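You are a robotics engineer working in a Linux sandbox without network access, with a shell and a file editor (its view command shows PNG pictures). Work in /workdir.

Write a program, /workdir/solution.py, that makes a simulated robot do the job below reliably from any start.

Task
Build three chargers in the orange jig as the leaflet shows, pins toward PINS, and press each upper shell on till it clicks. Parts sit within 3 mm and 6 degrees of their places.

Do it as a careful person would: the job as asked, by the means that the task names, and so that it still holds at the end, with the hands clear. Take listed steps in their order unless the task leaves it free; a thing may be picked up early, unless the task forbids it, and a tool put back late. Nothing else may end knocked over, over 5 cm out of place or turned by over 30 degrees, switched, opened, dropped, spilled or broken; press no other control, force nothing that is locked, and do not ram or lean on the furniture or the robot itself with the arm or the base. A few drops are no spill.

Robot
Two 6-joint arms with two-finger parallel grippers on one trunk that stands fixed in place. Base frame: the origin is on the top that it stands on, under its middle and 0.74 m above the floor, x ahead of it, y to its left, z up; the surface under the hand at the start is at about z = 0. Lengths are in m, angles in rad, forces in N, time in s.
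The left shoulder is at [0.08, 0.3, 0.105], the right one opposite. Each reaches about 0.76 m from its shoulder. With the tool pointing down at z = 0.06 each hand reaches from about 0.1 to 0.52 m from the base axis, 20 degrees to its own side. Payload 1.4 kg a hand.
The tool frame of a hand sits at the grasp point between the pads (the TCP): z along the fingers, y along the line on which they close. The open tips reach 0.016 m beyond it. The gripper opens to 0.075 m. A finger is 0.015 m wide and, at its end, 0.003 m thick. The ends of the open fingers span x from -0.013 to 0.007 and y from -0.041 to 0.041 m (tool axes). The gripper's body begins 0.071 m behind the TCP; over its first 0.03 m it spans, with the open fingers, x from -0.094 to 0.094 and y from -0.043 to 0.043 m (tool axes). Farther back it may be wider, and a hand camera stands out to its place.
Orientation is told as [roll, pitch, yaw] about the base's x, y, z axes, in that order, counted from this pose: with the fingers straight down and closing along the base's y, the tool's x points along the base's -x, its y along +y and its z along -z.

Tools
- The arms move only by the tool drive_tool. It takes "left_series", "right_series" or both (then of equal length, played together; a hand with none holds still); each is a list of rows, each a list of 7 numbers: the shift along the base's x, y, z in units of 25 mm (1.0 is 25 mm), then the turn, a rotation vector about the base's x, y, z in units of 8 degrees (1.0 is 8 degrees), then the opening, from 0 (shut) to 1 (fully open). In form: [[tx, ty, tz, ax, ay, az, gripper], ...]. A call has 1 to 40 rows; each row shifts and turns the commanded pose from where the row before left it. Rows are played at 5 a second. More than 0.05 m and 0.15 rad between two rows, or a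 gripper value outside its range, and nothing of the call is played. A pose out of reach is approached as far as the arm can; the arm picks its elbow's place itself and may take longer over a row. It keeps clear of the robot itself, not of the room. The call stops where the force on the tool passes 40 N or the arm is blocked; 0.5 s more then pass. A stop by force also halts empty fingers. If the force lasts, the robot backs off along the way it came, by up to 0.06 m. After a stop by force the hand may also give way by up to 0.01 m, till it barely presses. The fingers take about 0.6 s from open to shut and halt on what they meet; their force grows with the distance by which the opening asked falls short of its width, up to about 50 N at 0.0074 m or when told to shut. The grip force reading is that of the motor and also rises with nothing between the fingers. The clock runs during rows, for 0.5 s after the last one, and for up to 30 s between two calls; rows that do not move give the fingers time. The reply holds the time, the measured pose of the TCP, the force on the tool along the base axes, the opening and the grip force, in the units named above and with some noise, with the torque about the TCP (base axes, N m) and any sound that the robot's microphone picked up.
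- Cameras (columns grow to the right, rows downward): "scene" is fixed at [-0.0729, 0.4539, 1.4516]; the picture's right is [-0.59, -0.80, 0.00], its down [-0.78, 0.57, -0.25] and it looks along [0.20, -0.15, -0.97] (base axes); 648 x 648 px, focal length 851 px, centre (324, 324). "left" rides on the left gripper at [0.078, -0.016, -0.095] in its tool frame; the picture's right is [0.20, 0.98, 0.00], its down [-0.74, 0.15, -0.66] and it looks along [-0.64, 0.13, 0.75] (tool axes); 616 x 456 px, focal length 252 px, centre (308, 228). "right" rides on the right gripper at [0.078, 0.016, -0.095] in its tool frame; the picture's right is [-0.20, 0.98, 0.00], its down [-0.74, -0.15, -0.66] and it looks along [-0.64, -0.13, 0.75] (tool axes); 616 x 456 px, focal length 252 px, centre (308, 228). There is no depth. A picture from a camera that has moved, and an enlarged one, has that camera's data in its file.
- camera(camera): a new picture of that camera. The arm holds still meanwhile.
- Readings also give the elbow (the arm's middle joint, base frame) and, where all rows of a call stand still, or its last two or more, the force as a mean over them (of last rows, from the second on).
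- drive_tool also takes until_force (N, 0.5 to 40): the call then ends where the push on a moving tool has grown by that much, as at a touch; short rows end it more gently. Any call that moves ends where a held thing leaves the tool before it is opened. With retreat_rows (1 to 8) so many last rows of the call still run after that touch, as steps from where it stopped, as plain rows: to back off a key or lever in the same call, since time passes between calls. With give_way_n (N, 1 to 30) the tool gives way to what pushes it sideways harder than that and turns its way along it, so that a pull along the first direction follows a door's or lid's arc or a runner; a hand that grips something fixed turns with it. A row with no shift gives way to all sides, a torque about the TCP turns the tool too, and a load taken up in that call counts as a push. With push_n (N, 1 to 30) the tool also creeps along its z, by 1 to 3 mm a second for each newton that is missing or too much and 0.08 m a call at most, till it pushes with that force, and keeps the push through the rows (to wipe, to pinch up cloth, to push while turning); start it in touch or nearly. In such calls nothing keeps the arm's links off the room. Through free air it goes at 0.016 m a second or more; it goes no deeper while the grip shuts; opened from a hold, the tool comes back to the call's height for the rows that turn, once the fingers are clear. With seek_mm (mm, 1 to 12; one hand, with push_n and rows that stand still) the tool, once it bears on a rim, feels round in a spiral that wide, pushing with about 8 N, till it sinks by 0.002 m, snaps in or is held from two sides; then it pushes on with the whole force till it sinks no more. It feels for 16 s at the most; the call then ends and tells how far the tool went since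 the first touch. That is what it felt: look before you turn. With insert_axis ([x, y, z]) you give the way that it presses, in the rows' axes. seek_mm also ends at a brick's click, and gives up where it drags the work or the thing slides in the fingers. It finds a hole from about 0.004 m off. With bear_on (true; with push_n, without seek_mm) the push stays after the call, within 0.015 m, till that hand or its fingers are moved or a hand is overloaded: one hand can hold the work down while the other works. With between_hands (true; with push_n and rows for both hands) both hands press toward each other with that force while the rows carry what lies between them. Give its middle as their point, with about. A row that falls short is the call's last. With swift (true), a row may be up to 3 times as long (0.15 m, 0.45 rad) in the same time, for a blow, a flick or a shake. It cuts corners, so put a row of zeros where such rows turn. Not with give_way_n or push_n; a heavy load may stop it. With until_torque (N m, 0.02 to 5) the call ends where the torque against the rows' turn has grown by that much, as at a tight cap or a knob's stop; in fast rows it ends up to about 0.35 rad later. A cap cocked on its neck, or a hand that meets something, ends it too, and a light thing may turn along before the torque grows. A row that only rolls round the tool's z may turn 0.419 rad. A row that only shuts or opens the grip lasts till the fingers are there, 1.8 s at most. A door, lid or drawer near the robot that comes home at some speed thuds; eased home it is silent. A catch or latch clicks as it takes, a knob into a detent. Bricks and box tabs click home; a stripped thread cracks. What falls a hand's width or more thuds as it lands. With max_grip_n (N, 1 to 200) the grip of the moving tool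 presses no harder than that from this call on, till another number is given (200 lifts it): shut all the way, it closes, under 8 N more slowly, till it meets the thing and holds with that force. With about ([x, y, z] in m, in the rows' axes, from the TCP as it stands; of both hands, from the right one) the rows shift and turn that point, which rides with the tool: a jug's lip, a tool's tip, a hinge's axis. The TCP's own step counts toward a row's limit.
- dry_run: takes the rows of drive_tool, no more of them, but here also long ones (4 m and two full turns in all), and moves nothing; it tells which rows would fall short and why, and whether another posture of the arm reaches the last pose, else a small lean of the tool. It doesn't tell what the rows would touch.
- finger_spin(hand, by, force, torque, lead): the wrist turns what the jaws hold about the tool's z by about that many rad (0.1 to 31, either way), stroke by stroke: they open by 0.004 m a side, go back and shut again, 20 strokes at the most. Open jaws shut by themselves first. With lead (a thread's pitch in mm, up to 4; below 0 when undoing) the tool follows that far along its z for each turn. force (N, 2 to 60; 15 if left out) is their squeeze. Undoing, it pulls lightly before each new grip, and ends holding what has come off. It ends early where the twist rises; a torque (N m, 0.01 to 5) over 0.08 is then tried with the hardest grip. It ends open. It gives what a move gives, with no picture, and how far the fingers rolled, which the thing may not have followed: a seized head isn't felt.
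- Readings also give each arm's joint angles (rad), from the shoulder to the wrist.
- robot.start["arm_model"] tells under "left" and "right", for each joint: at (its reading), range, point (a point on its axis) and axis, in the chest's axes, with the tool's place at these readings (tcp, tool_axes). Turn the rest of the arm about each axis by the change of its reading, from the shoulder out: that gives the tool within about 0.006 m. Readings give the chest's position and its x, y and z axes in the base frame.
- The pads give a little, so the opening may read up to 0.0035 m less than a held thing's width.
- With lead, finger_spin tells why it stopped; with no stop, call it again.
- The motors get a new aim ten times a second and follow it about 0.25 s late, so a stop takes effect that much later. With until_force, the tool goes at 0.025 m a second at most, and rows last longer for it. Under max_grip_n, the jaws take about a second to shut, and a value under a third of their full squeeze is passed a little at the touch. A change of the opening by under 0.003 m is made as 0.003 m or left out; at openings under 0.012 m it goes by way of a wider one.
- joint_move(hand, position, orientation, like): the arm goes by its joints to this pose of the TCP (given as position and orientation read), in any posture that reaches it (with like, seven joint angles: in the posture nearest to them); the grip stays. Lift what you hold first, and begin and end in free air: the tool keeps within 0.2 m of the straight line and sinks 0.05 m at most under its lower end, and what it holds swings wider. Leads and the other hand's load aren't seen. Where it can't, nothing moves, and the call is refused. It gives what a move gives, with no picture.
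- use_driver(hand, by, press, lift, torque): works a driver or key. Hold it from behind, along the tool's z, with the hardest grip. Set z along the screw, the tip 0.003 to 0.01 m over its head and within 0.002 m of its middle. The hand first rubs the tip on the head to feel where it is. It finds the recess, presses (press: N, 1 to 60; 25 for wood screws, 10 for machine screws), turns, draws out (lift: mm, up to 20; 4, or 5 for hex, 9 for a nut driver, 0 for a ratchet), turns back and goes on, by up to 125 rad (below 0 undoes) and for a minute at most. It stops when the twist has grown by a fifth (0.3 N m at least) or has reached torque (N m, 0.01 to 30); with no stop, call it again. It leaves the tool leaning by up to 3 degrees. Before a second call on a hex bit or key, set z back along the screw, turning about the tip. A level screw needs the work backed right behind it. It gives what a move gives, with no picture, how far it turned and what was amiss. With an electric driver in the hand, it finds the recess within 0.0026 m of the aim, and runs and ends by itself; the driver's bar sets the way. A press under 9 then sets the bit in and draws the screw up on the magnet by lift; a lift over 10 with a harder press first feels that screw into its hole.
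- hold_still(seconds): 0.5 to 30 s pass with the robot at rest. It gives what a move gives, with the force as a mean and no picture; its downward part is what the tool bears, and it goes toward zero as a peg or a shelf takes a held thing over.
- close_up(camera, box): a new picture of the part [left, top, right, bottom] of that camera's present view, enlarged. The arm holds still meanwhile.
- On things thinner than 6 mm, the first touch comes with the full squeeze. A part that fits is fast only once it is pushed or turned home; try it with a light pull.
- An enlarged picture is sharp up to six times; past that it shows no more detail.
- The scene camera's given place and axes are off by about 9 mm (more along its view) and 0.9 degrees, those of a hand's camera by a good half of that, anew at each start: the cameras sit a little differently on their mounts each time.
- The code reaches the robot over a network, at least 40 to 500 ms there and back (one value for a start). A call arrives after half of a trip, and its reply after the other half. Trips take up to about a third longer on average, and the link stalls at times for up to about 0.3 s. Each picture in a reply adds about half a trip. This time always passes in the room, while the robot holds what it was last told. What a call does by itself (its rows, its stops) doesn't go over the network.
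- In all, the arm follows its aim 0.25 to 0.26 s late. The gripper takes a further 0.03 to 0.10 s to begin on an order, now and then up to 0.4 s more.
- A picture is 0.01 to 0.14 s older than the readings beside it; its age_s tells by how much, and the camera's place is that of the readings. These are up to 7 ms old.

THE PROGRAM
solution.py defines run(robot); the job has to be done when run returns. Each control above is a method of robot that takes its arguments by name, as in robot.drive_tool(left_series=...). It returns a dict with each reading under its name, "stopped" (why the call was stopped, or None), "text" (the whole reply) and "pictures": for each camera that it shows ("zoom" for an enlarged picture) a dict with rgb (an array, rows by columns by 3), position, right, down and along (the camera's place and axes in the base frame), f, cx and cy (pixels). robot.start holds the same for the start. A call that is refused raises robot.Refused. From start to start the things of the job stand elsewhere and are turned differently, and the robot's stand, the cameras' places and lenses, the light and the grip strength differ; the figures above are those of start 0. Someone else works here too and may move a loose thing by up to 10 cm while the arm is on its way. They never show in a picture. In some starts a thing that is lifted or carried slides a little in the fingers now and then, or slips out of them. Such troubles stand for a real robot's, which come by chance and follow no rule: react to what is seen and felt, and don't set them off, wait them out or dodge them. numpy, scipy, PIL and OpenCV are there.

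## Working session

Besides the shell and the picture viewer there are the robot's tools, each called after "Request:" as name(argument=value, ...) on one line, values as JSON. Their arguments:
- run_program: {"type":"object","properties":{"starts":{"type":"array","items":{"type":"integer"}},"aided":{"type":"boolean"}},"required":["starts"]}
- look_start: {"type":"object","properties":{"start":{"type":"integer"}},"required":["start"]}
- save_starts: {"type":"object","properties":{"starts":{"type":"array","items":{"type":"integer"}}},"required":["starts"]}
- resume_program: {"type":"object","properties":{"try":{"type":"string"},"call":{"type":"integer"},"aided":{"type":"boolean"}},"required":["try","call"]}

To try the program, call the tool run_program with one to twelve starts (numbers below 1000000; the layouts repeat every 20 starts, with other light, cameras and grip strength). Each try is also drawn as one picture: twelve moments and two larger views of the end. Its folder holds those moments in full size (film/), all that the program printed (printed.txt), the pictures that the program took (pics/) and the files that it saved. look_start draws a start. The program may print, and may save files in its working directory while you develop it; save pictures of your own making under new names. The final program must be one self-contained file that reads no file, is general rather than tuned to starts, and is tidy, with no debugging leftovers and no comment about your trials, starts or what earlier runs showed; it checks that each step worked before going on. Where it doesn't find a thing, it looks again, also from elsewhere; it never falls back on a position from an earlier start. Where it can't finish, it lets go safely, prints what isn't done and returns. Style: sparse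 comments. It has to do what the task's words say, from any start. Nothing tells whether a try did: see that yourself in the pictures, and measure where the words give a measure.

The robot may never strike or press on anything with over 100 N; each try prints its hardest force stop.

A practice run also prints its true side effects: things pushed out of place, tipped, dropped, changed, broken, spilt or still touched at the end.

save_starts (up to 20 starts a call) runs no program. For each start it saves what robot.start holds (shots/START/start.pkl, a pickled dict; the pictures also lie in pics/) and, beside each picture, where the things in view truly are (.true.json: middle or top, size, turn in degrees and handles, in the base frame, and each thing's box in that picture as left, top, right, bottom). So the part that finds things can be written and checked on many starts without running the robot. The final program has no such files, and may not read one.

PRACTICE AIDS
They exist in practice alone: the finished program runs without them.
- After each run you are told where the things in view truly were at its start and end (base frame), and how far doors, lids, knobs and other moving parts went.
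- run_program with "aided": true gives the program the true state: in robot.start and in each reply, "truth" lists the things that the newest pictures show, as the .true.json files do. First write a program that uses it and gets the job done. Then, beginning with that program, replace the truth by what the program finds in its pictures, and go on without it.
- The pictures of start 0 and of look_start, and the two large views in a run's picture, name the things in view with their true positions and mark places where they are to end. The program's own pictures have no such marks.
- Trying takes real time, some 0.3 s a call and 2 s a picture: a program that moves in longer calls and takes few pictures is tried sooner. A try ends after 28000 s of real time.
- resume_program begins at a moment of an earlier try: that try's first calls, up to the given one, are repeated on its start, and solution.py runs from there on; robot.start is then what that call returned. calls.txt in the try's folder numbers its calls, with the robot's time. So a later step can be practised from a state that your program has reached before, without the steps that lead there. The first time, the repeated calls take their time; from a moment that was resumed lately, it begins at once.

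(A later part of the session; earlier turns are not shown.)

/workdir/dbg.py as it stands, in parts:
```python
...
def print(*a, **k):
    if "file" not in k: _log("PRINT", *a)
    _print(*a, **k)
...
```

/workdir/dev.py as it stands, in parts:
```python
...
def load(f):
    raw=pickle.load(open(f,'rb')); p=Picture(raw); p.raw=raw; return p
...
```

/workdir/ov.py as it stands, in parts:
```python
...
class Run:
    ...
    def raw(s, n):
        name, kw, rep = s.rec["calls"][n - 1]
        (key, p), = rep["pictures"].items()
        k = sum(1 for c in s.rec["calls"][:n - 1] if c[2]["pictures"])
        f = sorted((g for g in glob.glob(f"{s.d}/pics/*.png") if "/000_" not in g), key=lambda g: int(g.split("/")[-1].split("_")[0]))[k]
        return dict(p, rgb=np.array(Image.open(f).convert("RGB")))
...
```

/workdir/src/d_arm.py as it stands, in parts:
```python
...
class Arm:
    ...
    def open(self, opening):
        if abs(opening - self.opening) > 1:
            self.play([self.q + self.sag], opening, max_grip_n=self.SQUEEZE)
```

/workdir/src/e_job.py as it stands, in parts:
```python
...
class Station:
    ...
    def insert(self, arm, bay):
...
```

Request:
run_program(starts=[97,102,84,85,86,87,88,89,90,91,92,93])

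```text
start 97: the program ran to its end; ended at 1089 s after 782 calls; force stops 0; side effects: none; picture: runs/029_start97/film.png
truly, at the start (base frame, m): lower shell middle [0.211, 0.366, 0.009], turned -105.0 degrees; charger board middle [0.325, 0.335, 0.013], turned -105.0 degrees; pin block middle [0.387, -0.115, 0.014], turned -86.0 degrees; port block middle [0.393, 0.316, 0.014], turned -105.0 degrees; heat shield middle [0.452, -0.111, 0.013], turned -86.0 degrees; lower shell middle [0.231, 0.439, 0.009], turned -105.0 degrees; charger board middle [0.345, 0.408, 0.013], turned -105.0 degrees; pin block middle [0.392, -0.191, 0.014], turned -86.0 degrees; port block middle [0.413, 0.39, 0.014], turned -105.0 degrees; heat shield middle [0.457, -0.186, 0.013], turned -86.0 degrees; lower shell middle [0.251, 0.512, 0.009], turned -105.0 degrees; charger board middle [0.365, 0.481, 0.013], turned -105.0 degrees; pin block middle [0.397, -0.266, 0.014], turned -86.0 degrees; port block middle [0.433, 0.463, 0.014], turned -105.0 degrees; heat shield middle [0.462, -0.262, 0.013], turned -86.0 degrees; upper shell middle [0.283, -0.121, 0.013], turned -86.0 degrees
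truly, at the end (base frame, m): lower shell middle [0.305, 0.022, 0.017], turned -90.0 degrees; pin block middle [0.361, 0.1, 0.024], turned -90.0 degrees; port block middle [0.257, 0.022, 0.024], turned -90.0 degrees; heat shield middle [0.299, 0.178, 0.026], turned -90.0 degrees; lower shell middle [0.305, 0.1, 0.017], turned -90.0 degrees; pin block middle [0.361, 0.178, 0.024], turned -90.0 degrees; port block middle [0.257, 0.099, 0.024], turned -90.0 degrees; lower shell middle [0.305, 0.178, 0.017], turned -90.0 degrees; charger board middle [0.305, 0.178, 0.023], turned -90.0 degrees; port block middle [0.256, 0.178, 0.024], turned -90.0 degrees; upper shell middle [0.305, 0.178, 0.031], turned -90.0 degrees; upper shell middle [0.305, 0.1, 0.031], turned -90.0 degrees; upper shell middle [0.305, 0.022, 0.031], turned -90.0 degrees; black kitting tray middle [0.303, 0.419, 0.005], turned -105.0 degrees; load stick middle [0.263, 0.642, 0.033], turned 90.0 degrees; load stick middle [0.314, 0.642, 0.033], turned 90.0 degrees
charger 1: done
charger 2: done
charger 3: done
real 1869 s, cpu 44 s

start 102: the program ran to its end; ended at 1137 s after 772 calls; force stops 0; side effects: none; picture: runs/029_start102/film.png
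truly, at the start (base frame, m): lower shell middle [0.186, 0.48, 0.009], turned -95.0 degrees; charger board middle [0.304, 0.47, 0.013], turned -95.0 degrees; pin block middle [0.292, 0.01, 0.014], turned -88.0 degrees; port block middle [0.374, 0.465, 0.014], turned -95.0 degrees; heat shield middle [0.358, 0.012, 0.013], turned -88.0 degrees; lower shell middle [0.192, 0.556, 0.009], turned -95.0 degrees; charger board middle [0.31, 0.546, 0.013], turned -95.0 degrees; pin block middle [0.295, -0.066, 0.014], turned -88.0 degrees; port block middle [0.38, 0.54, 0.014], turned -95.0 degrees; heat shield middle [0.36, -0.064, 0.013], turned -88.0 degrees; lower shell middle [0.199, 0.632, 0.009], turned -95.0 degrees; charger board middle [0.316, 0.622, 0.013], turned -95.0 degrees; pin block middle [0.297, -0.142, 0.014], turned -88.0 degrees; port block middle [0.387, 0.616, 0.014], turned -95.0 degrees; heat shield middle [0.362, -0.14, 0.013], turned -88.0 degrees; upper shell middle [0.188, 0.006, 0.013], turned -88.0 degrees
truly, at the end (base frame, m): lower shell middle [0.305, 0.172, 0.017], turned -90.0 degrees; charger board middle [0.305, 0.171, 0.023], turned -90.0 degrees; pin block middle [0.361, 0.328, 0.024], turned -90.0 degrees; port block middle [0.257, 0.172, 0.024], turned -90.0 degrees; lower shell middle [0.305, 0.25, 0.017], turned -90.0 degrees; pin block middle [0.361, 0.25, 0.024], turned -90.0 degrees; port block middle [0.257, 0.25, 0.024], turned -90.0 degrees; lower shell middle [0.305, 0.328, 0.017], turned -90.0 degrees; pin block middle [0.361, 0.172, 0.024], turned -90.0 degrees; port block middle [0.257, 0.329, 0.024], turned -90.0 degrees; heat shield middle [0.297, 0.172, 0.026], turned -90.0 degrees; upper shell middle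 [0.305, 0.328, 0.031], turned -90.0 degrees; upper shell middle [0.305, 0.25, 0.031], turned -90.0 degrees; upper shell middle [0.305, 0.172, 0.031], turned -90.0 degrees; black kitting tray middle [0.267, 0.55, 0.005], turned -95.0 degrees; load stick middle [0.263, 0.792, 0.033], turned 90.0 degrees
the fingers missed the board; trying again
the board isn't where it was; trying again
charger 1: done
charger 2: done
charger 3: done
real 1910 s, cpu 65 s

start 84: the program ran to its end; ended at 1147 s after 706 calls; force stops 0; side effects: none; picture: runs/029_start84/film.png
truly, at the start (base frame, m): lower shell middle [0.262, 0.272, 0.009], turned -105.0 degrees; charger board middle [0.376, 0.242, 0.013], turned -105.0 degrees; pin block middle [0.354, -0.206, 0.014], turned -94.0 degrees; port block middle [0.444, 0.224, 0.014], turned -105.0 degrees; heat shield middle [0.42, -0.211, 0.013], turned -94.0 degrees; lower shell middle [0.281, 0.346, 0.009], turned -105.0 degrees; charger board middle [0.395, 0.315, 0.013], turned -105.0 degrees; pin block middle [0.349, -0.282, 0.014], turned -94.0 degrees; port block middle [0.464, 0.297, 0.014], turned -105.0 degrees; heat shield middle [0.414, -0.287, 0.013], turned -94.0 degrees; lower shell middle [0.301, 0.419, 0.009], turned -105.0 degrees; charger board middle [0.415, 0.389, 0.013], turned -105.0 degrees; pin block middle [0.343, -0.358, 0.014], turned -94.0 degrees; port block middle [0.483, 0.371, 0.014], turned -105.0 degrees; heat shield middle [0.408, -0.363, 0.013], turned -94.0 degrees; upper shell middle [0.25, -0.198, 0.013], turned -94.0 degrees
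truly, at the end (base frame, m): lower shell middle [0.305, -0.028, 0.017], turned -90.0 degrees; pin block middle [0.361, 0.128, 0.024], turned -90.0 degrees; heat shield middle [0.296, 0.127, 0.026], turned -90.0 degrees; lower shell middle [0.305, 0.05, 0.017], turned -90.0 degrees; pin block middle [0.361, 0.05, 0.024], turned -90.0 degrees; port block middle [0.258, 0.05, 0.024], turned -90.0 degrees; lower shell middle [0.305, 0.128, 0.017], turned -90.0 degrees; charger board middle [0.305, 0.128, 0.023], turned -90.0 degrees; pin block middle [0.361, -0.028, 0.024], turned -90.0 degrees; port block middle [0.257, 0.127, 0.024], turned -90.0 degrees; upper shell middle [0.305, 0.128, 0.031], turned -90.0 degrees; upper shell middle [0.305, 0.05, 0.031], turned -90.0 degrees; upper shell middle [0.305, -0.028, 0.031], turned -90.0 degrees; grey kitting tray middle [0.319, -0.28, 0.005], turned -94.0 degrees; black kitting tray middle [0.354, 0.326, 0.005], turned -105.0 degrees
the heat shield isn't where it was; trying again
charger 1: done
charger 2: done
charger 3: done
real 1881 s, cpu 42 s

start 85: the program ran to its end; ended at 1131 s after 803 calls; force stops 0; side effects: none; picture: runs/029_start85/film.png
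truly, at the start (base frame, m): charger board middle [0.365, 0.177, 0.013], turned -96.0 degrees; pin block middle [0.312, -0.296, 0.014], turned -86.0 degrees; port block middle [0.436, 0.17, 0.014], turned -96.0 degrees; heat shield middle [0.377, -0.291, 0.013], turned -86.0 degrees; lower shell middle [0.255, 0.264, 0.009], turned -96.0 degrees; charger board middle [0.373, 0.253, 0.013], turned -96.0 degrees; pin block middle [0.318, -0.372, 0.014], turned -86.0 degrees; port block middle [0.443, 0.246, 0.014], turned -96.0 degrees; heat shield middle [0.383, -0.367, 0.013], turned -86.0 degrees; lower shell middle [0.263, 0.34, 0.009], turned -96.0 degrees; charger board middle [0.38, 0.328, 0.013], turned -96.0 degrees; pin block middle [0.324, -0.448, 0.014], turned -86.0 degrees; port block middle [0.451, 0.321, 0.014], turned -96.0 degrees; heat shield middle [0.389, -0.443, 0.013], turned -86.0 degrees; upper shell middle [0.208, -0.304, 0.013], turned -86.0 degrees; upper shell middle [0.214, -0.38, 0.013], turned -86.0 degrees
truly, at the end (base frame, m): lower shell middle [0.305, -0.128, 0.017], turned -90.0 degrees; pin block middle [0.361, 0.028, 0.024], turned -90.0 degrees; port block middle [0.257, -0.129, 0.024], turned -90.0 degrees; lower shell middle [0.305, -0.05, 0.017], turned -90.0 degrees; pin block middle [0.361, -0.05, 0.024], turned -90.0 degrees; port block middle [0.256, -0.05, 0.024], turned -90.0 degrees; lower shell middle [0.305, 0.028, 0.017], turned -90.0 degrees; charger board middle [0.305, 0.028, 0.023], turned -90.0 degrees; pin block middle [0.361, -0.128, 0.024], turned -90.0 degrees; port block middle [0.256, 0.028, 0.024], turned -90.0 degrees; upper shell middle [0.305, 0.028, 0.031], turned -90.0 degrees; upper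 shell middle [0.305, -0.05, 0.031], turned -90.0 degrees; upper shell middle [0.305, -0.128, 0.031], turned -90.0 degrees; load stick middle [0.263, 0.492, 0.033], turned 90.0 degrees; load stick middle [0.314, 0.492, 0.033], turned 90.0 degrees; grey kitting tray middle [0.288, -0.374, 0.005], turned -86.0 degrees
the port block isn't where it was; trying again
the upper shell isn't seated; trying again
charger 1: done
charger 2: done
charger 3: done
real 1984 s, cpu 49 s

start 86: the program ran to its end; ended at 1356 s after 909 calls; force stops 0; side effects: none; picture: runs/029_start86/film.png
truly, at the start (base frame, m): lower shell middle [0.231, 0.453, 0.009], turned -95.0 degrees; charger board middle [0.349, 0.443, 0.013], turned -95.0 degrees; pin block middle [0.308, 0.055, 0.014], turned -105.0 degrees; port block middle [0.419, 0.437, 0.014], turned -95.0 degrees; heat shield middle [0.371, 0.038, 0.013], turned -105.0 degrees; lower shell middle [0.238, 0.529, 0.009], turned -95.0 degrees; charger board middle [0.355, 0.519, 0.013], turned -95.0 degrees; pin block middle [0.288, -0.018, 0.014], turned -105.0 degrees; port block middle [0.426, 0.513, 0.014], turned -95.0 degrees; heat shield middle [0.351, -0.035, 0.013], turned -105.0 degrees; lower shell middle [0.244, 0.604, 0.009], turned -95.0 degrees; charger board middle [0.362, 0.595, 0.013], turned -95.0 degrees; pin block middle [0.268, -0.091, 0.014], turned -105.0 degrees; port block middle [0.432, 0.589, 0.014], turned -95.0 degrees; heat shield middle [0.331, -0.108, 0.013], turned -105.0 degrees; upper shell middle [0.207, 0.083, 0.013], turned -105.0 degrees
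truly, at the end (base frame, m): lower shell middle [0.305, 0.172, 0.017], turned -90.0 degrees; charger board middle [0.304, 0.171, 0.023], turned -90.0 degrees; pin block middle [0.361, 0.329, 0.024], turned -90.0 degrees; port block middle [0.257, 0.171, 0.024], turned -90.0 degrees; heat shield middle [0.298, 0.329, 0.026], turned -90.0 degrees; lower shell middle [0.305, 0.25, 0.017], turned -90.0 degrees; charger board middle [0.305, 0.25, 0.023], turned -90.0 degrees; pin block middle [0.361, 0.25, 0.024], turned -90.0 degrees; port block middle [0.257, 0.25, 0.024], turned -90.0 degrees; heat shield middle [0.294, 0.25, 0.026], turned -90.0 degrees; lower shell middle [0.305, 0.328, 0.017], turned -90.0 degrees; charger board middle [0.305, 0.329, 0.023], turned -90.0 degrees; pin block middle [0.361, 0.172, 0.024], turned -90.0 degrees; port block middle [0.257, 0.329, 0.024], turned -90.0 degrees; heat shield middle [0.297, 0.172, 0.026], turned -90.0 degrees; upper shell middle [0.305, 0.328, 0.031], turned -90.0 degrees
the heat shield isn't where it was; trying again
charger 1: done
charger 2: done
charger 3: done
real 2395 s, cpu 70 s

start 87: the program ran to its end; ended at 1132 s after 715 calls; force stops 0; side effects: none; picture: runs/029_start87/film.png
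truly, at the start (base frame, m): lower shell middle [0.26, 0.256, 0.009], turned -72.0 degrees; charger board middle [0.372, 0.292, 0.013], turned -72.0 degrees; pin block middle [0.39, -0.158, 0.014], turned -100.0 degrees; port block middle [0.439, 0.314, 0.014], turned -72.0 degrees; heat shield middle [0.455, -0.169, 0.013], turned -100.0 degrees; lower shell middle [0.237, 0.328, 0.009], turned -72.0 degrees; charger board middle [0.349, 0.365, 0.013], turned -72.0 degrees; pin block middle [0.377, -0.233, 0.014], turned -100.0 degrees; port block middle [0.416, 0.386, 0.014], turned -72.0 degrees; heat shield middle [0.442, -0.244, 0.013], turned -100.0 degrees; lower shell middle [0.213, 0.4, 0.009], turned -72.0 degrees; charger board middle [0.325, 0.437, 0.013], turned -72.0 degrees; pin block middle [0.365, -0.308, 0.014], turned -100.0 degrees; port block middle [0.392, 0.459, 0.014], turned -72.0 degrees; heat shield middle [0.429, -0.319, 0.013], turned -100.0 degrees; upper shell middle [0.287, -0.141, 0.013], turned -100.0 degrees
truly, at the end (base frame, m): lower shell middle [0.305, -0.028, 0.017], turned -90.0 degrees; pin block middle [0.361, 0.128, 0.024], turned -90.0 degrees; port block middle [0.258, -0.027, 0.024], turned -90.0 degrees; heat shield middle [0.297, 0.128, 0.026], turned -90.0 degrees; lower shell middle [0.305, 0.05, 0.017], turned -90.0 degrees; pin block middle [0.361, 0.051, 0.024], turned -90.0 degrees; port block middle [0.257, 0.05, 0.024], turned -91.0 degrees; lower shell middle [0.305, 0.128, 0.017], turned -90.0 degrees; charger board middle [0.305, 0.127, 0.023], turned -90.0 degrees; pin block middle [0.361, -0.028, 0.024], turned -90.0 degrees; port block middle [0.257, 0.128, 0.024], turned -90.0 degrees; upper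 shell middle [0.305, 0.128, 0.031], turned -90.0 degrees; upper shell middle [0.305, 0.05, 0.031], turned -90.0 degrees; upper shell middle [0.305, -0.028, 0.031], turned -90.0 degrees; black kitting tray middle [0.308, 0.351, 0.005], turned -72.0 degrees; load stick middle [0.263, 0.592, 0.033], turned 90.0 degrees
charger 1: done
charger 2: done
charger 3: done
real 1873 s, cpu 46 s

start 88: the program ran to its end; ended at 1116 s after 755 calls; force stops 0; side effects: none; picture: runs/029_start88/film.png
truly, at the start (base frame, m): lower shell middle [0.222, 0.354, 0.009], turned -98.0 degrees; charger board middle [0.338, 0.338, 0.013], turned -98.0 degrees; pin block middle [0.29, -0.038, 0.014], turned -87.0 degrees; port block middle [0.408, 0.329, 0.014], turned -98.0 degrees; heat shield middle [0.355, -0.034, 0.013], turned -87.0 degrees; lower shell middle [0.232, 0.43, 0.009], turned -98.0 degrees; charger board middle [0.349, 0.414, 0.013], turned -98.0 degrees; pin block middle [0.294, -0.114, 0.014], turned -87.0 degrees; port block middle [0.419, 0.404, 0.014], turned -98.0 degrees; heat shield middle [0.36, -0.11, 0.013], turned -87.0 degrees; lower shell middle [0.242, 0.505, 0.009], turned -98.0 degrees; charger board middle [0.359, 0.489, 0.013], turned -98.0 degrees; pin block middle [0.299, -0.19, 0.014], turned -87.0 degrees; port block middle [0.429, 0.48, 0.014], turned -98.0 degrees; heat shield middle [0.364, -0.186, 0.013], turned -87.0 degrees; upper shell middle [0.186, -0.044, 0.013], turned -87.0 degrees
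truly, at the end (base frame, m): lower shell middle [0.305, 0.072, 0.017], turned -90.0 degrees; charger board middle [0.305, 0.073, 0.023], turned -90.0 degrees; pin block middle [0.361, 0.228, 0.024], turned -90.0 degrees; port block middle [0.256, 0.15, 0.024], turned -90.0 degrees; heat shield middle [0.297, 0.228, 0.026], turned -90.0 degrees; lower shell middle [0.305, 0.15, 0.017], turned -90.0 degrees; charger board middle [0.304, 0.15, 0.023], turned -90.0 degrees; pin block middle [0.361, 0.15, 0.024], turned -90.0 degrees; port block middle [0.257, 0.228, 0.024], turned -90.0 degrees; heat shield middle [0.297, 0.15, 0.026], turned -89.0 degrees; lower shell middle [0.305, 0.228, 0.017], turned -90.0 degrees; charger board middle [0.305, 0.228, 0.023], turned -90.0 degrees; pin block middle [0.361, 0.073, 0.024], turned -90.0 degrees; port block middle [0.258, 0.072, 0.024], turned -89.0 degrees; heat shield middle [0.297, 0.072, 0.026], turned -90.0 degrees; upper shell middle [0.305, 0.228, 0.031], turned -90.0 degrees
the port block isn't where it was; trying again
charger 1: done
charger 2: done
charger 3: done
real 1900 s, cpu 43 s

start 89: the program ran to its end; ended at 1182 s after 921 calls; force stops 0; side effects: none; picture: runs/029_start89/film.png
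truly, at the start (base frame, m): lower shell middle [0.247, 0.296, 0.009], turned -102.0 degrees; charger board middle [0.362, 0.271, 0.013], turned -102.0 degrees; pin block middle [0.327, -0.168, 0.014], turned -73.0 degrees; port block middle [0.432, 0.257, 0.014], turned -102.0 degrees; heat shield middle [0.39, -0.149, 0.013], turned -73.0 degrees; lower shell middle [0.263, 0.37, 0.009], turned -102.0 degrees; charger board middle [0.378, 0.346, 0.013], turned -102.0 degrees; pin block middle [0.35, -0.241, 0.014], turned -73.0 degrees; port block middle [0.447, 0.331, 0.014], turned -102.0 degrees; heat shield middle [0.412, -0.221, 0.013], turned -73.0 degrees; lower shell middle [0.278, 0.444, 0.009], turned -102.0 degrees; charger board middle [0.394, 0.42, 0.013], turned -102.0 degrees; pin block middle [0.372, -0.313, 0.014], turned -73.0 degrees; port block middle [0.463, 0.406, 0.014], turned -102.0 degrees; heat shield middle [0.435, -0.294, 0.013], turned -73.0 degrees; upper shell middle [0.228, -0.199, 0.013], turned -73.0 degrees
truly, at the end (base frame, m): lower shell middle [0.305, -0.028, 0.017], turned -90.0 degrees; pin block middle [0.361, 0.127, 0.024], turned -90.0 degrees; port block middle [0.256, -0.027, 0.024], turned -90.0 degrees; heat shield middle [0.298, 0.127, 0.026], turned -90.0 degrees; lower shell middle [0.305, 0.05, 0.017], turned -90.0 degrees; pin block middle [0.361, 0.049, 0.024], turned -90.0 degrees; port block middle [0.257, 0.05, 0.024], turned -90.0 degrees; lower shell middle [0.305, 0.128, 0.017], turned -90.0 degrees; charger board middle [0.305, 0.128, 0.023], turned -90.0 degrees; port block middle [0.257, 0.127, 0.024], turned -90.0 degrees; upper shell middle [0.305, 0.128, 0.031], turned -90.0 degrees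; upper shell middle [0.305, 0.05, 0.031], turned -90.0 degrees; upper shell middle [0.305, -0.028, 0.031], turned -90.0 degrees; load stick middle [0.263, 0.592, 0.033], turned 90.0 degrees; load stick middle [0.314, 0.592, 0.033], turned 90.0 degrees; black kitting tray middle [0.336, 0.355, 0.005], turned -102.0 degrees
charger 1: done
charger 2: done
charger 3: done
real 2132 s, cpu 47 s

start 90: the program ran to its end; ended at 1411 s after 800 calls; force stops 0; side effects: none; picture: runs/029_start90/film.png
truly, at the start (base frame, m): lower shell middle [0.225, 0.288, 0.009], turned -95.0 degrees; charger board middle [0.343, 0.278, 0.013], turned -95.0 degrees; pin block middle [0.395, -0.196, 0.014], turned -107.0 degrees; port block middle [0.413, 0.272, 0.014], turned -95.0 degrees; heat shield middle [0.458, -0.215, 0.013], turned -107.0 degrees; lower shell middle [0.232, 0.363, 0.009], turned -95.0 degrees; charger board middle [0.349, 0.354, 0.013], turned -95.0 degrees; pin block middle [0.374, -0.269, 0.014], turned -107.0 degrees; port block middle [0.42, 0.348, 0.014], turned -95.0 degrees; heat shield middle [0.436, -0.287, 0.013], turned -107.0 degrees; lower shell middle [0.238, 0.439, 0.009], turned -95.0 degrees; charger board middle [0.356, 0.429, 0.013], turned -95.0 degrees; pin block middle [0.352, -0.342, 0.014], turned -107.0 degrees; port block middle [0.426, 0.424, 0.014], turned -95.0 degrees; heat shield middle [0.415, -0.36, 0.013], turned -107.0 degrees; upper shell middle [0.295, -0.166, 0.013], turned -107.0 degrees
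truly, at the end (base frame, m): lower shell middle [0.305, 0.05, 0.017], turned -90.0 degrees; pin block middle [0.361, 0.128, 0.024], turned -90.0 degrees; port block middle [0.257, 0.05, 0.024], turned -90.0 degrees; heat shield middle [0.298, 0.128, 0.026], turned -90.0 degrees; lower shell middle [0.305, -0.028, 0.017], turned -90.0 degrees; pin block middle [0.361, 0.05, 0.024], turned -90.0 degrees; port block middle [0.258, 0.129, 0.024], turned -90.0 degrees; lower shell middle [0.305, 0.128, 0.017], turned -90.0 degrees; charger board middle [0.306, 0.128, 0.023], turned -90.0 degrees; upper shell middle [0.305, 0.128, 0.031], turned -90.0 degrees; upper shell middle [0.305, 0.05, 0.031], turned -90.0 degrees; upper shell middle [0.305, -0.028, 0.031], turned -90.0 degrees; black kitting tray middle [0.306, 0.357, 0.005], turned -95.0 degrees; load stick middle [0.263, 0.592, 0.033], turned 90.0 degrees; load stick middle [0.314, 0.592, 0.033], turned 90.0 degrees; load stick middle [0.263, 0.649, 0.033], turned 90.0 degrees
the port block isn't where it was; trying again
charger 1: done
charger 2: done
charger 3: done
real 2251 s, cpu 49 s

start 91: the program ran to its end; ended at 1264 s after 745 calls; force stops 0; side effects: none; picture: runs/029_start91/film.png
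truly, at the start (base frame, m): lower shell middle [0.174, 0.481, 0.009], turned -101.0 degrees; charger board middle [0.29, 0.459, 0.013], turned -101.0 degrees; pin block middle [0.327, -0.007, 0.014], turned -100.0 degrees; port block middle [0.359, 0.446, 0.014], turned -101.0 degrees; heat shield middle [0.392, -0.019, 0.013], turned -100.0 degrees; lower shell middle [0.188, 0.555, 0.009], turned -101.0 degrees; charger board middle [0.304, 0.534, 0.013], turned -101.0 degrees; pin block middle [0.313, -0.082, 0.014], turned -100.0 degrees; port block middle [0.373, 0.521, 0.014], turned -101.0 degrees; heat shield middle [0.378, -0.094, 0.013], turned -100.0 degrees; lower shell middle [0.202, 0.63, 0.009], turned -101.0 degrees; charger board middle [0.318, 0.608, 0.013], turned -101.0 degrees; pin block middle [0.3, -0.156, 0.014], turned -100.0 degrees; port block middle [0.387, 0.595, 0.014], turned -101.0 degrees; heat shield middle [0.364, -0.168, 0.013], turned -100.0 degrees; upper shell middle [0.224, 0.012, 0.013], turned -100.0 degrees
truly, at the end (base frame, m): lower shell middle [0.305, 0.172, 0.017], turned -90.0 degrees; charger board middle [0.304, 0.171, 0.023], turned -90.0 degrees; port block middle [0.257, 0.171, 0.024], turned -90.0 degrees; lower shell middle [0.305, 0.25, 0.017], turned -90.0 degrees; port block middle [0.256, 0.25, 0.024], turned -90.0 degrees; lower shell middle [0.305, 0.328, 0.017], turned -90.0 degrees; pin block middle [0.36, 0.171, 0.024], turned -90.0 degrees; upper shell middle [0.305, 0.328, 0.031], turned -90.0 degrees; upper shell middle [0.305, 0.25, 0.031], turned -90.0 degrees; upper shell middle [0.305, 0.172, 0.031], turned -90.0 degrees; black kitting tray middle [0.262, 0.542, 0.005], turned -101.0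 degrees; load stick middle [0.263, 0.792, 0.033], turned 90.0 degrees; load stick middle [0.314, 0.792, 0.033], turned 90.0 degrees; grey kitting tray middle [0.284, -0.076, 0.005], turned -100.0 degrees; load stick middle [0.365, 0.792, 0.033], turned 90.0 degrees; load holder middle [0.34, 0.82, 0.007], turned -90.0 degrees
the lower shell isn't where it was; trying again
the left arm fell short; trying again
the left arm fell short; trying again
charger 1: done
charger 2: done
charger 3: done
real 2034 s, cpu 64 s

start 92: the program ran to its end; ended at 1273 s after 838 calls; force stops 0; side effects: none; picture: runs/029_start92/film.png
truly, at the start (base frame, m): lower shell middle [0.301, 0.122, 0.009], turned -70.0 degrees; charger board middle [0.411, 0.163, 0.013], turned -70.0 degrees; pin block middle [0.324, -0.313, 0.014], turned -89.0 degrees; port block middle [0.478, 0.188, 0.014], turned -70.0 degrees; heat shield middle [0.389, -0.311, 0.013], turned -89.0 degrees; lower shell middle [0.274, 0.193, 0.009], turned -70.0 degrees; charger board middle [0.385, 0.234, 0.013], turned -70.0 degrees; pin block middle [0.326, -0.389, 0.014], turned -89.0 degrees; port block middle [0.451, 0.259, 0.014], turned -70.0 degrees; heat shield middle [0.391, -0.387, 0.013], turned -89.0 degrees; lower shell middle [0.248, 0.265, 0.009], turned -70.0 degrees; charger board middle [0.359, 0.306, 0.013], turned -70.0 degrees; pin block middle [0.327, -0.465, 0.014], turned -89.0 degrees; port block middle [0.425, 0.33, 0.014], turned -70.0 degrees; heat shield middle [0.393, -0.463, 0.013], turned -89.0 degrees; upper shell middle [0.22, -0.315, 0.013], turned -89.0 degrees
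truly, at the end (base frame, m): lower shell middle [0.305, -0.178, 0.017], turned -90.0 degrees; charger board middle [0.305, -0.099, 0.023], turned -90.0 degrees; pin block middle [0.36, -0.022, 0.024], turned -90.0 degrees; port block middle [0.256, -0.178, 0.024], turned -90.0 degrees; lower shell middle [0.305, -0.1, 0.017], turned -90.0 degrees; charger board middle [0.304, -0.178, 0.023], turned -90.0 degrees; port block middle [0.257, -0.099, 0.024], turned -90.0 degrees; lower shell middle [0.305, -0.022, 0.017], turned -90.0 degrees; charger board middle [0.304, -0.022, 0.023], turned -90.0 degrees; port block middle [0.256, -0.022, 0.024], turned -90.0 degrees; upper shell middle [0.305, -0.022, 0.031], turned -90.0 degrees; upper shell middle [0.305, -0.1, 0.031], turned -90.0 degrees; upper shell middle [0.305, -0.178, 0.031], turned -90.0 degrees; load stick middle [0.263, 0.442, 0.033], turned 90.0 degrees; load stick middle [0.263, 0.499, 0.033], turned 90.0 degrees; load stick middle [0.314, 0.442, 0.033], turned 90.0 degrees
charger 1: done
charger 2: done
charger 3: done
real 2082 s, cpu 48 s

start 93: the program ran to its end; ended at 1219 s after 874 calls; force stops 0; side effects: none; picture: runs/029_start93/film.png
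truly, at the start (base frame, m): lower shell middle [0.246, 0.229, 0.009], turned -82.0 degrees; charger board middle [0.363, 0.246, 0.013], turned -82.0 degrees; pin block middle [0.318, -0.15, 0.014], turned -77.0 degrees; port block middle [0.433, 0.256, 0.014], turned -82.0 degrees; heat shield middle [0.382, -0.136, 0.013], turned -77.0 degrees; lower shell middle [0.235, 0.304, 0.009], turned -82.0 degrees; charger board middle [0.352, 0.321, 0.013], turned -82.0 degrees; pin block middle [0.335, -0.224, 0.014], turned -77.0 degrees; port block middle [0.421, 0.332, 0.014], turned -82.0 degrees; heat shield middle [0.399, -0.21, 0.013], turned -77.0 degrees; lower shell middle [0.224, 0.379, 0.009], turned -82.0 degrees; charger board middle [0.34, 0.396, 0.013], turned -82.0 degrees; pin block middle [0.352, -0.299, 0.014], turned -77.0 degrees; port block middle [0.41, 0.407, 0.014], turned -82.0 degrees; heat shield middle [0.416, -0.284, 0.013], turned -77.0 degrees; upper shell middle [0.216, -0.174, 0.013], turned -77.0 degrees
truly, at the end (base frame, m): lower shell middle [0.305, -0.028, 0.017], turned -90.0 degrees; pin block middle [0.361, 0.128, 0.024], turned -90.0 degrees; heat shield middle [0.298, 0.128, 0.026], turned -90.0 degrees; lower shell middle [0.305, 0.05, 0.017], turned -90.0 degrees; pin block middle [0.361, 0.051, 0.024], turned -90.0 degrees; port block middle [0.257, 0.05, 0.024], turned -90.0 degrees; lower shell middle [0.305, 0.128, 0.017], turned -90.0 degrees; charger board middle [0.305, 0.127, 0.023], turned -90.0 degrees; port block middle [0.257, 0.127, 0.024], turned -90.0 degrees; upper shell middle [0.305, 0.128, 0.031], turned -90.0 degrees; upper shell middle [0.305, 0.05, 0.031], turned -90.0 degrees; upper shell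 middle [0.305, -0.028, 0.031], turned -90.0 degrees; black kitting tray middle [0.309, 0.315, 0.005], turned -82.0 degrees; grey kitting tray middle [0.306, -0.231, 0.005], turned -77.0 degrees
charger 1: done
charger 2: done
charger 3: done
real 2167 s, cpu 46 s
```

```bash
cd /workdir && grep -n "INSERT\|SEATED\|CONFIRMED\|PRINT\|HOOD\|PRESSED\|PICK" runs/029_start86/log.txt | sed -n '/heat shield/,$p' | cut -c1-150
```

```text
928: 442   1158 PICK left heat shield[230.65  -5.23   4.  ] 
940: 447   1181 PRINT the heat shield isn't where it was; trying again
1340: 475   1285 PICK left heat shield[368.62  35.22   4.  ] 
1366: 487   1323 INSERT left 0
1391: 498   1357   SEATED True -0.1 0.1 -0.1 -2 1 4
1400: 501   1365   CONFIRMED -0.1 0.2 0.0 -0 -1 6
1402: 501   1365 PICK left heat shield[350.47 -37.28   4.  ] 
1418: 512   1393 INSERT left 1
1439: 522   1430   SEATED True -1.0 -0.6 -0.0 -1 2 -1
1448: 525   1438   CONFIRMED -1.8 -0.6 0.1 1 -2 -7
1455: 533   1467 PICK left heat shield[ 335.22 -107.07    4.  ] 
1479: 549   1512 PICK left heat shield[169.46 188.34   0.  ] 
1491: 556   1526 INSERT left 2
1522: 571   1562   SEATED True -0.7 -0.8 -0.0 -2 0 -11
1531: 574   1570   CONFIRMED -0.9 -1.0 0.0 0 -2 -7
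1533: 581   1574 PICK left upper shell[208.18  81.77   4.  ] 
1545: 588   1588 INSERT left 0
1550: 590   1603 HOOD left 0
1612: 629   1687   SEATED True -0.7 0.1 -0.2 -2 8 1
1620: 632   1694   CONFIRMED -0.6 -0.3 0.1 -0 -3 2
1626: 637   1706 PRESSED True [308.5  331.57  71.38]
1632: 639   1710   CONFIRMED -1.0 -0.2 -0.4 -2 3 1
1634: 639   1710 PICK left upper shell[190.52  11.05   4.  ] 
1654: 650   1735 INSERT left 1
1659: 652   1749 HOOD left 1
1730: 702   1890   SEATED False 0.4 -3.4 9.1 -16 -3 2
1731: 702   1890 HOOD left 1
1933: 837   2218   SEATED True -0.2 0.0 -0.2 2 18 5
1941: 840   2225   CONFIRMED -0.3 -0.0 -0.0 -1 -1 -0
1947: 847   2242 PRESSED True [304.34 252.63  71.15]
1953: 849   2246   CONFIRMED -0.4 -0.3 -0.5 -2 2 -2
1955: 849   2246 PICK left upper shell[170.63 -62.3    4.  ] 
1978: 862   2274 INSERT left 2
1983: 864   2288 HOOD left 2
2028: 896   2366   SEATED True 0.2 0.2 -0.1 4 4 1
2036: 899   2373   CONFIRMED 0.2 0.4 0.0 -2 -3 3
2042: 904   2385 PRESSED True [306.89 173.41  68.5 ]
2048: 906   2388   CONFIRMED -0.5 0.0 -0.4 -3 4 0
2055: 909   2395 PRINT charger 1: done
2056: 909   2395 PRINT charger 2: done
2057: 909   2395 PRINT charger 3: done
```

View /workdir/runs/029_start86/film.png

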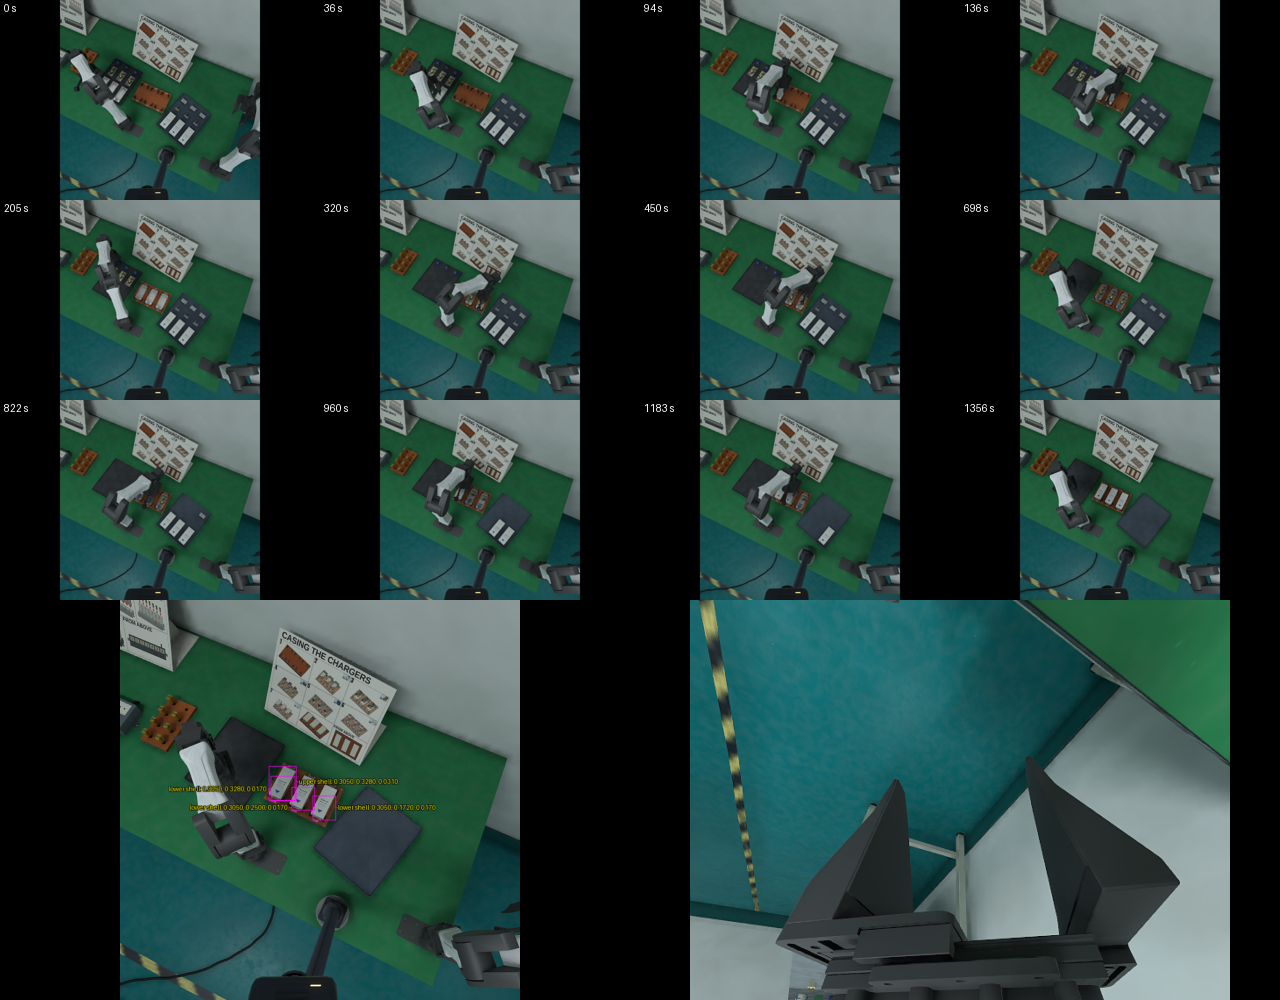

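```bash
cd /workdir && ls start0 start0/pics shots | head -60; python - <<'EOF'
import json,glob
f=sorted(glob.glob('shots/*/pics/*scene*.true.json'))[0]
d=json.load(open(f)); print(f, type(d))
print(json.dumps(d)[:1500])
EOF
ls runs/029_start86/film; cat runs/029_start86/printed.txt | head
```

```text
shots:
0
1
10
11
12
13
14
15
16
17
18
19
2
3
4
5
6
7
8
9

start0:
pics

start0/pics:
000_left.json
000_left.png
000_right.json
000_right.png
000_scene.json
000_scene.png
shots/0/pics/000_scene.true.json <class 'dict'>
{"time_s": 0.0, "things": [{"name": "lower shell", "centre": [0.164, 0.524, 0.009], "size": [0.046, 0.111, 0.01], "yaw": -107.0, "tilt": 0, "foot_top_z": [0.004, 0.014], "box": [187, 416, 233, 487]}, {"name": "charger board", "centre": [0.277, 0.491, 0.013], "size": [0.04, 0.076, 0.018], "yaw": -107.0, "tilt": 0, "foot_top_z": [0.004, 0.022], "box": [172, 363, 207, 411]}, {"name": "pin block", "centre": [0.378, 0.016, 0.014], "size": [0.032, 0.031, 0.02], "yaw": -88.0, "tilt": 0, "foot_top_z": [0.004, 0.024], "box": [364, 180, 386, 203]}, {"name": "port block", "centre": [0.345, 0.471, 0.014], "size": [0.018, 0.014, 0.02], "yaw": -107.0, "tilt": 0, "foot_top_z": [0.004, 0.024], "box": [169, 342, 183, 353]}, {"name": "heat shield", "centre": [0.444, 0.018, 0.013], "size": [0.04, 0.024, 0.017], "yaw": -88.0, "tilt": 0, "foot_top_z": [0.004, 0.021], "box": [339, 151, 364, 176]}, {"name": "lower shell", "centre": [0.185, 0.597, 0.009], "size": [0.046, 0.111, 0.01], "yaw": -107.0, "tilt": 0, "foot_top_z": [0.004, 0.014], "box": [144, 431, 190, 503]}, {"name": "charger board", "centre": [0.299, 0.564, 0.013], "size": [0.04, 0.076, 0.018], "yaw": -107.0, "tilt": 0, "foot_top_z": [0.004, 0.022], "box": [130, 377, 165, 426]}, {"name": "pin block", "centre": [0.381, -0.06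, 0.014], "size": [0.032, 0.031, 0.02], "yaw": -88.0, "tilt": 0, "foot_top_z": [0.004, 0.024], "box": [396, 156, 418, 179]}, {"name": "port block", "centre": [0.366, 0.543, 0.014], "size": [0.018, 0.014, 0.02], "yaw": 
00_0s.png
01_36s.png
02_94s.png
03_136s.png
04_205s.png
05_320s.png
06_450s.png
07_698s.png
08_822s.png
09_960s.png
10_1183s.png
11_1356s.png
the heat shield isn't where it was; trying again
charger 1: done
charger 2: done
charger 3: done
real 2395 s, cpu 70 s
```

View /workdir/start0/pics/000_scene.png

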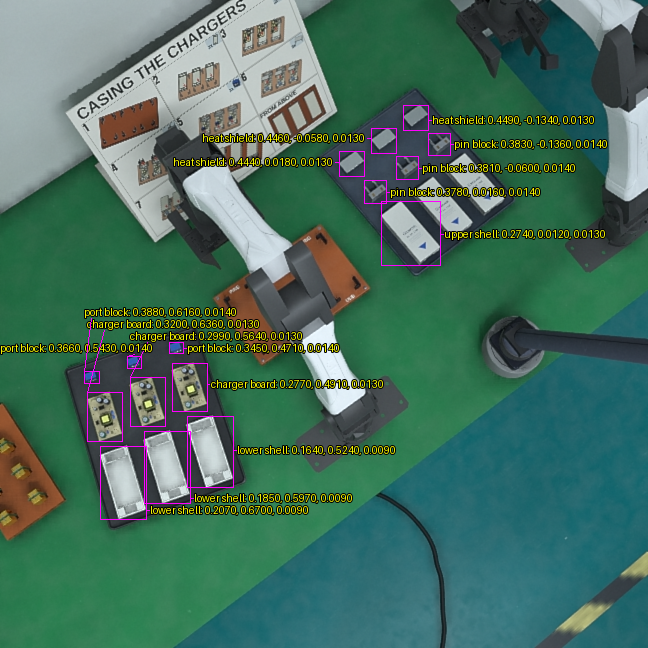

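```bash
cd /workdir && ls runs/029_start86/pics | sed -n '1,400p' | tr '\n' ' ' | cut -c1-200; echo; sed -n 1418,1450p runs/029_start86/log.txt | cut -c1-170; cat ov.py | head -40
```

```text
000_left.json 000_left.png 000_right.json 000_right.png 000_scene.json 000_scene.png 003_zoom.json 003_zoom.png 005_zoom.json 005_zoom.png 007_zoom.json 007_zoom.png 012_zoom.json 012_zoom.png 014_zoo

 512   1393 INSERT left 1
 513   1406    l move25 111111 OFF -1.5 2.2 18.6 5 1 -0 miss 1.5 -2.1 0.4 -5 -1 0 F [0.0, -0.6, 1.9]
 514   1409     fit #514 jig 0.89/432 at [307.85 251.01  11.56] d -0.1 -1.0 -0.4 -7 1 2
 514   1409     fit #514 heat shield 0.95/57 at [299.62 255.21  36.03] d 0.0 -0.1 0.1 -4 -5 -2
 514   1409     fit #514 lower shell 0.82/175 at [308.2  252.21  11.98] d -0.1 -0.0 -0.0 0 -0 -0
 514   1409   bay 1 heat shield off -1.4 3.0 18.9 11 1 -2 grip 3.9 -0.3 -2.0 -16 -145 12
 515   1413    l move3 111111 OFF -0.3 -0.6 8.9 -0 1 3 miss -0.2 0.6 -0.9 0 -1 -3 F [-0.6, 2.0, 2.0]
 516   1415    l move0 010001 OFF -0.8 -0.3 7.4 4 6 -2 miss 0.2 0.2 0.8 -2 -1 -4 F [-0.6, 0.8, 0.3]
 517   1417     fit #517 jig 0.91/415 at [307.6  250.72  11.98] d -0.4 -1.3 -0.0 0 -1 -4
 517   1417     fit #517 heat shield 0.80/57 at [300.7  252.92  24.27] d 0.2 -0.0 -0.1 -4 -6 -1
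 517   1417     fit #517 lower shell 0.80/164 at [308.21 252.18  11.98] d 0.0 -0.0 0.0 -0 -0 -0
 517   1417   bay 1 heat shield off -0.5 0.8 7.3 3 7 3 grip 3.9 -0.3 -2.0 -16 -145 12
 518   1419    l move0 110100 OFF 0.2 0.4 4.0 5 14 -1 miss -0.7 -0.4 1.0 -1 -1 1 F [-1.3, 0.2, 0.5]
 519   1421    l move0 010001 OFF -0.2 -0.1 2.2 4 20 8 miss -0.1 0.2 0.4 1 0 0 F [-0.8, -0.3, 0.3]
 520   1424    l move0 010000 OFF -1.2 0.5 1.0 5 26 9 miss 0.3 -0.5 -0.6 -0 2 -0 F [0.2, 0.2, 0.5]
 521   1427    l move0 111101 OFF 0.2 0.1 -1.1 1 2 1 miss -0.8 -0.1 -1.4 -0 -2 -1 F [2.3, 0.0, 0.1]
 522   1430     fit #522 jig 0.88/403 at [307.87 251.67  12.28] d -0.1 -0.3 0.3 -1 -2 -1
 522   1430     fit #522 heat shield 0.82/56 at [301.29 252.08  15.68] d 0.0 -0.1 0.1 -4 -6 -2
 522   1430     fit #522 lower shell 0.80/173 at [308.16 252.21  11.96] d -0.0 0.0 -0.0 0 -0 -1
 522   1430   bay 1 heat shield off 0.3 -0.1 -1.4 1 3 1 grip 3.9 -0.3 -2.0 -16 -145 12
 522   1430     fit #522 heat shield 0.79/57 at [299.97 251.6   17.04] d -1.3 -0.5 1.4 -2 -1 -2
 522   1430   SEATED True -1.0 -0.6 -0.0 -1 2 -1
 522   1430 RELEASE left
 523   1434    l open 47 -> 47.0 0.0
 524   1436    l move6 111111 at [295.7 253.   65.2] miss 1.2 -0.8 -0.1 3 -6 3 | dq [ 5.  0. -0. -5.  5.  8.] sag [ -3.   8. -16.   8.  -2.  -5.] F [-1.5, -1.6, -2.1] w 4
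 524   1436 CONFIRM left 1 heat shield[299.97 251.6   17.04]
 525   1438     fit #525 jig 0.91/425 at [308.61 252.49  11.94] d 0.6 0.5 -0.1 -2 1 3
 525   1438     fit #525 lower shell 0.83/204 at [308.25 252.19  11.99] d 0.1 -0.0 0.0 0 0 1
 525   1438   bay 1 heat shield off -1.1 -0.6 -0.1 -1 2 -2
 525   1438     fit #525 heat shield 0.77/61 at [299.28 251.57  17.23] d -0.7 -0.0 0.2 2 -4 -5
 525   1438   CONFIRMED -1.8 -0.6 0.1 1 -2 -7
 525   1438 STOCK heat shield 
 525   1438 STOPOVER heat shield[ 335.22 -107.07    4.  ] 
"""python ov.py run n [n...] : overlay of the fits of picture n -> tmp/ov.png"""
import sys, pickle, glob, json
from lib import *
from PIL import Image
np.set_printoptions(precision=2, suppress=True, linewidth=200)
KINDS = {k.name: k for k in STEPS}
JIG = jig_shape()
class Run:
    def __init__(s, d):
        s.d = d if d.startswith("runs") else "runs/" + d
        s.rec = pickle.load(open(s.d + "/rec.pkl", "rb"))
    def raw(s, n):
        name, kw, rep = s.rec["calls"][n - 1]
        (key, p), = rep["pictures"].items()
        k = sum(1 for c in s.rec["calls"][:n - 1] if c[2]["pictures"])
        f = sorted((g for g in glob.glob(f"{s.d}/pics/*.png") if "/000_" not in g), key=lambda g: int(g.split("/")[-1].split("_")[0]))[k]
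        return dict(p, rgb=np.array(Image.open(f).convert("RGB")))
    def thing(s, name, at, width):
        if name == "jig": return Thing(JIG, at)
        if name == "fingers": return Thing(finger_shape(width), at)
        return Thing(KINDS[name].shape, at, KINDS[name])
    def fits(s, n): return [f for f in s.rec["fits"] if f["n"] == n]
    def setup(s, f):
        t = s.thing(f["name"], f["was"], f["width"])
        v = View(s.raw(f["n"]), f["camera"], [s.thing(a, b, f["width"]) for a, b in f["things"]] + [t])
        return v, t
def draw(img, v, t, at, k):
    pts, normal, step, edge = v.edges(t, at)
    if not len(pts): return
    uv = v.project(put(at, pts)); off, q = v.hits(uv, normal, step, 3)
    for p, n, o, qq in zip(uv, normal, off, q):
        good = ((qq > 0) & (np.abs(o) < 1.2)).any()
        c = (0, 255, 0) if good else (255, 0, 255) if qq[0] > 0 else (255, 0, 0)
        a = (p + 0.5) * k - 0.5; tng = np.array([-n[1], n[0]]) * 2
        cv2.line(img, tuple(np.rint((a - tng) * 16).astype(int)), tuple(np.rint((a + tng) * 16).astype(int)), c, 1, cv2.LINE_AA, 4)
if __name__ == "__main__":
    r = Run(sys.argv[1]); outs = []
    ns = [a for a in sys.argv[2:] if not a.startswith("-")]
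    k = 2 if len(ns) == 1 else 1.25 if len(ns) <= 4 else 0.8
    for n in map(int, ns):
```

```bash
cd /workdir && python - <<'EOF'
import sys; sys.path.insert(0,'.')
from ov import *
r=Run('029_start86')
ims=[r.raw(n)['rgb'] for n in (514,525)]
def last_pics(a,b): return [i+1 for i,c in enumerate(r.rec['calls']) if c[2]['pictures'] and a<=i+1<=b]
print(last_pics(600,860))
ims+=[r.raw(n)['rgb'] for n in (last_pics(650,660)[0], last_pics(826,837)[0])]
ims=[cv2.resize(i,(770,570),interpolation=cv2.INTER_CUBIC) for i in ims]
Image.fromarray(np.vstack([np.hstack(ims[:2]),np.hstack(ims[2:])])).save('tmp/a.png')
EOF
```

```text
[600, 602, 610, 612, 615, 622, 624, 629, 632, 639, 642, 644, 650, 652, 655, 661, 670, 677, 684, 691, 698, 702, 710, 717, 724, 733, 738, 741, 750, 754, 758, 767, 771, 777, 782, 786, 795, 799, 808, 811, 817, 820, 829, 832, 837, 840, 849, 852, 854]
```

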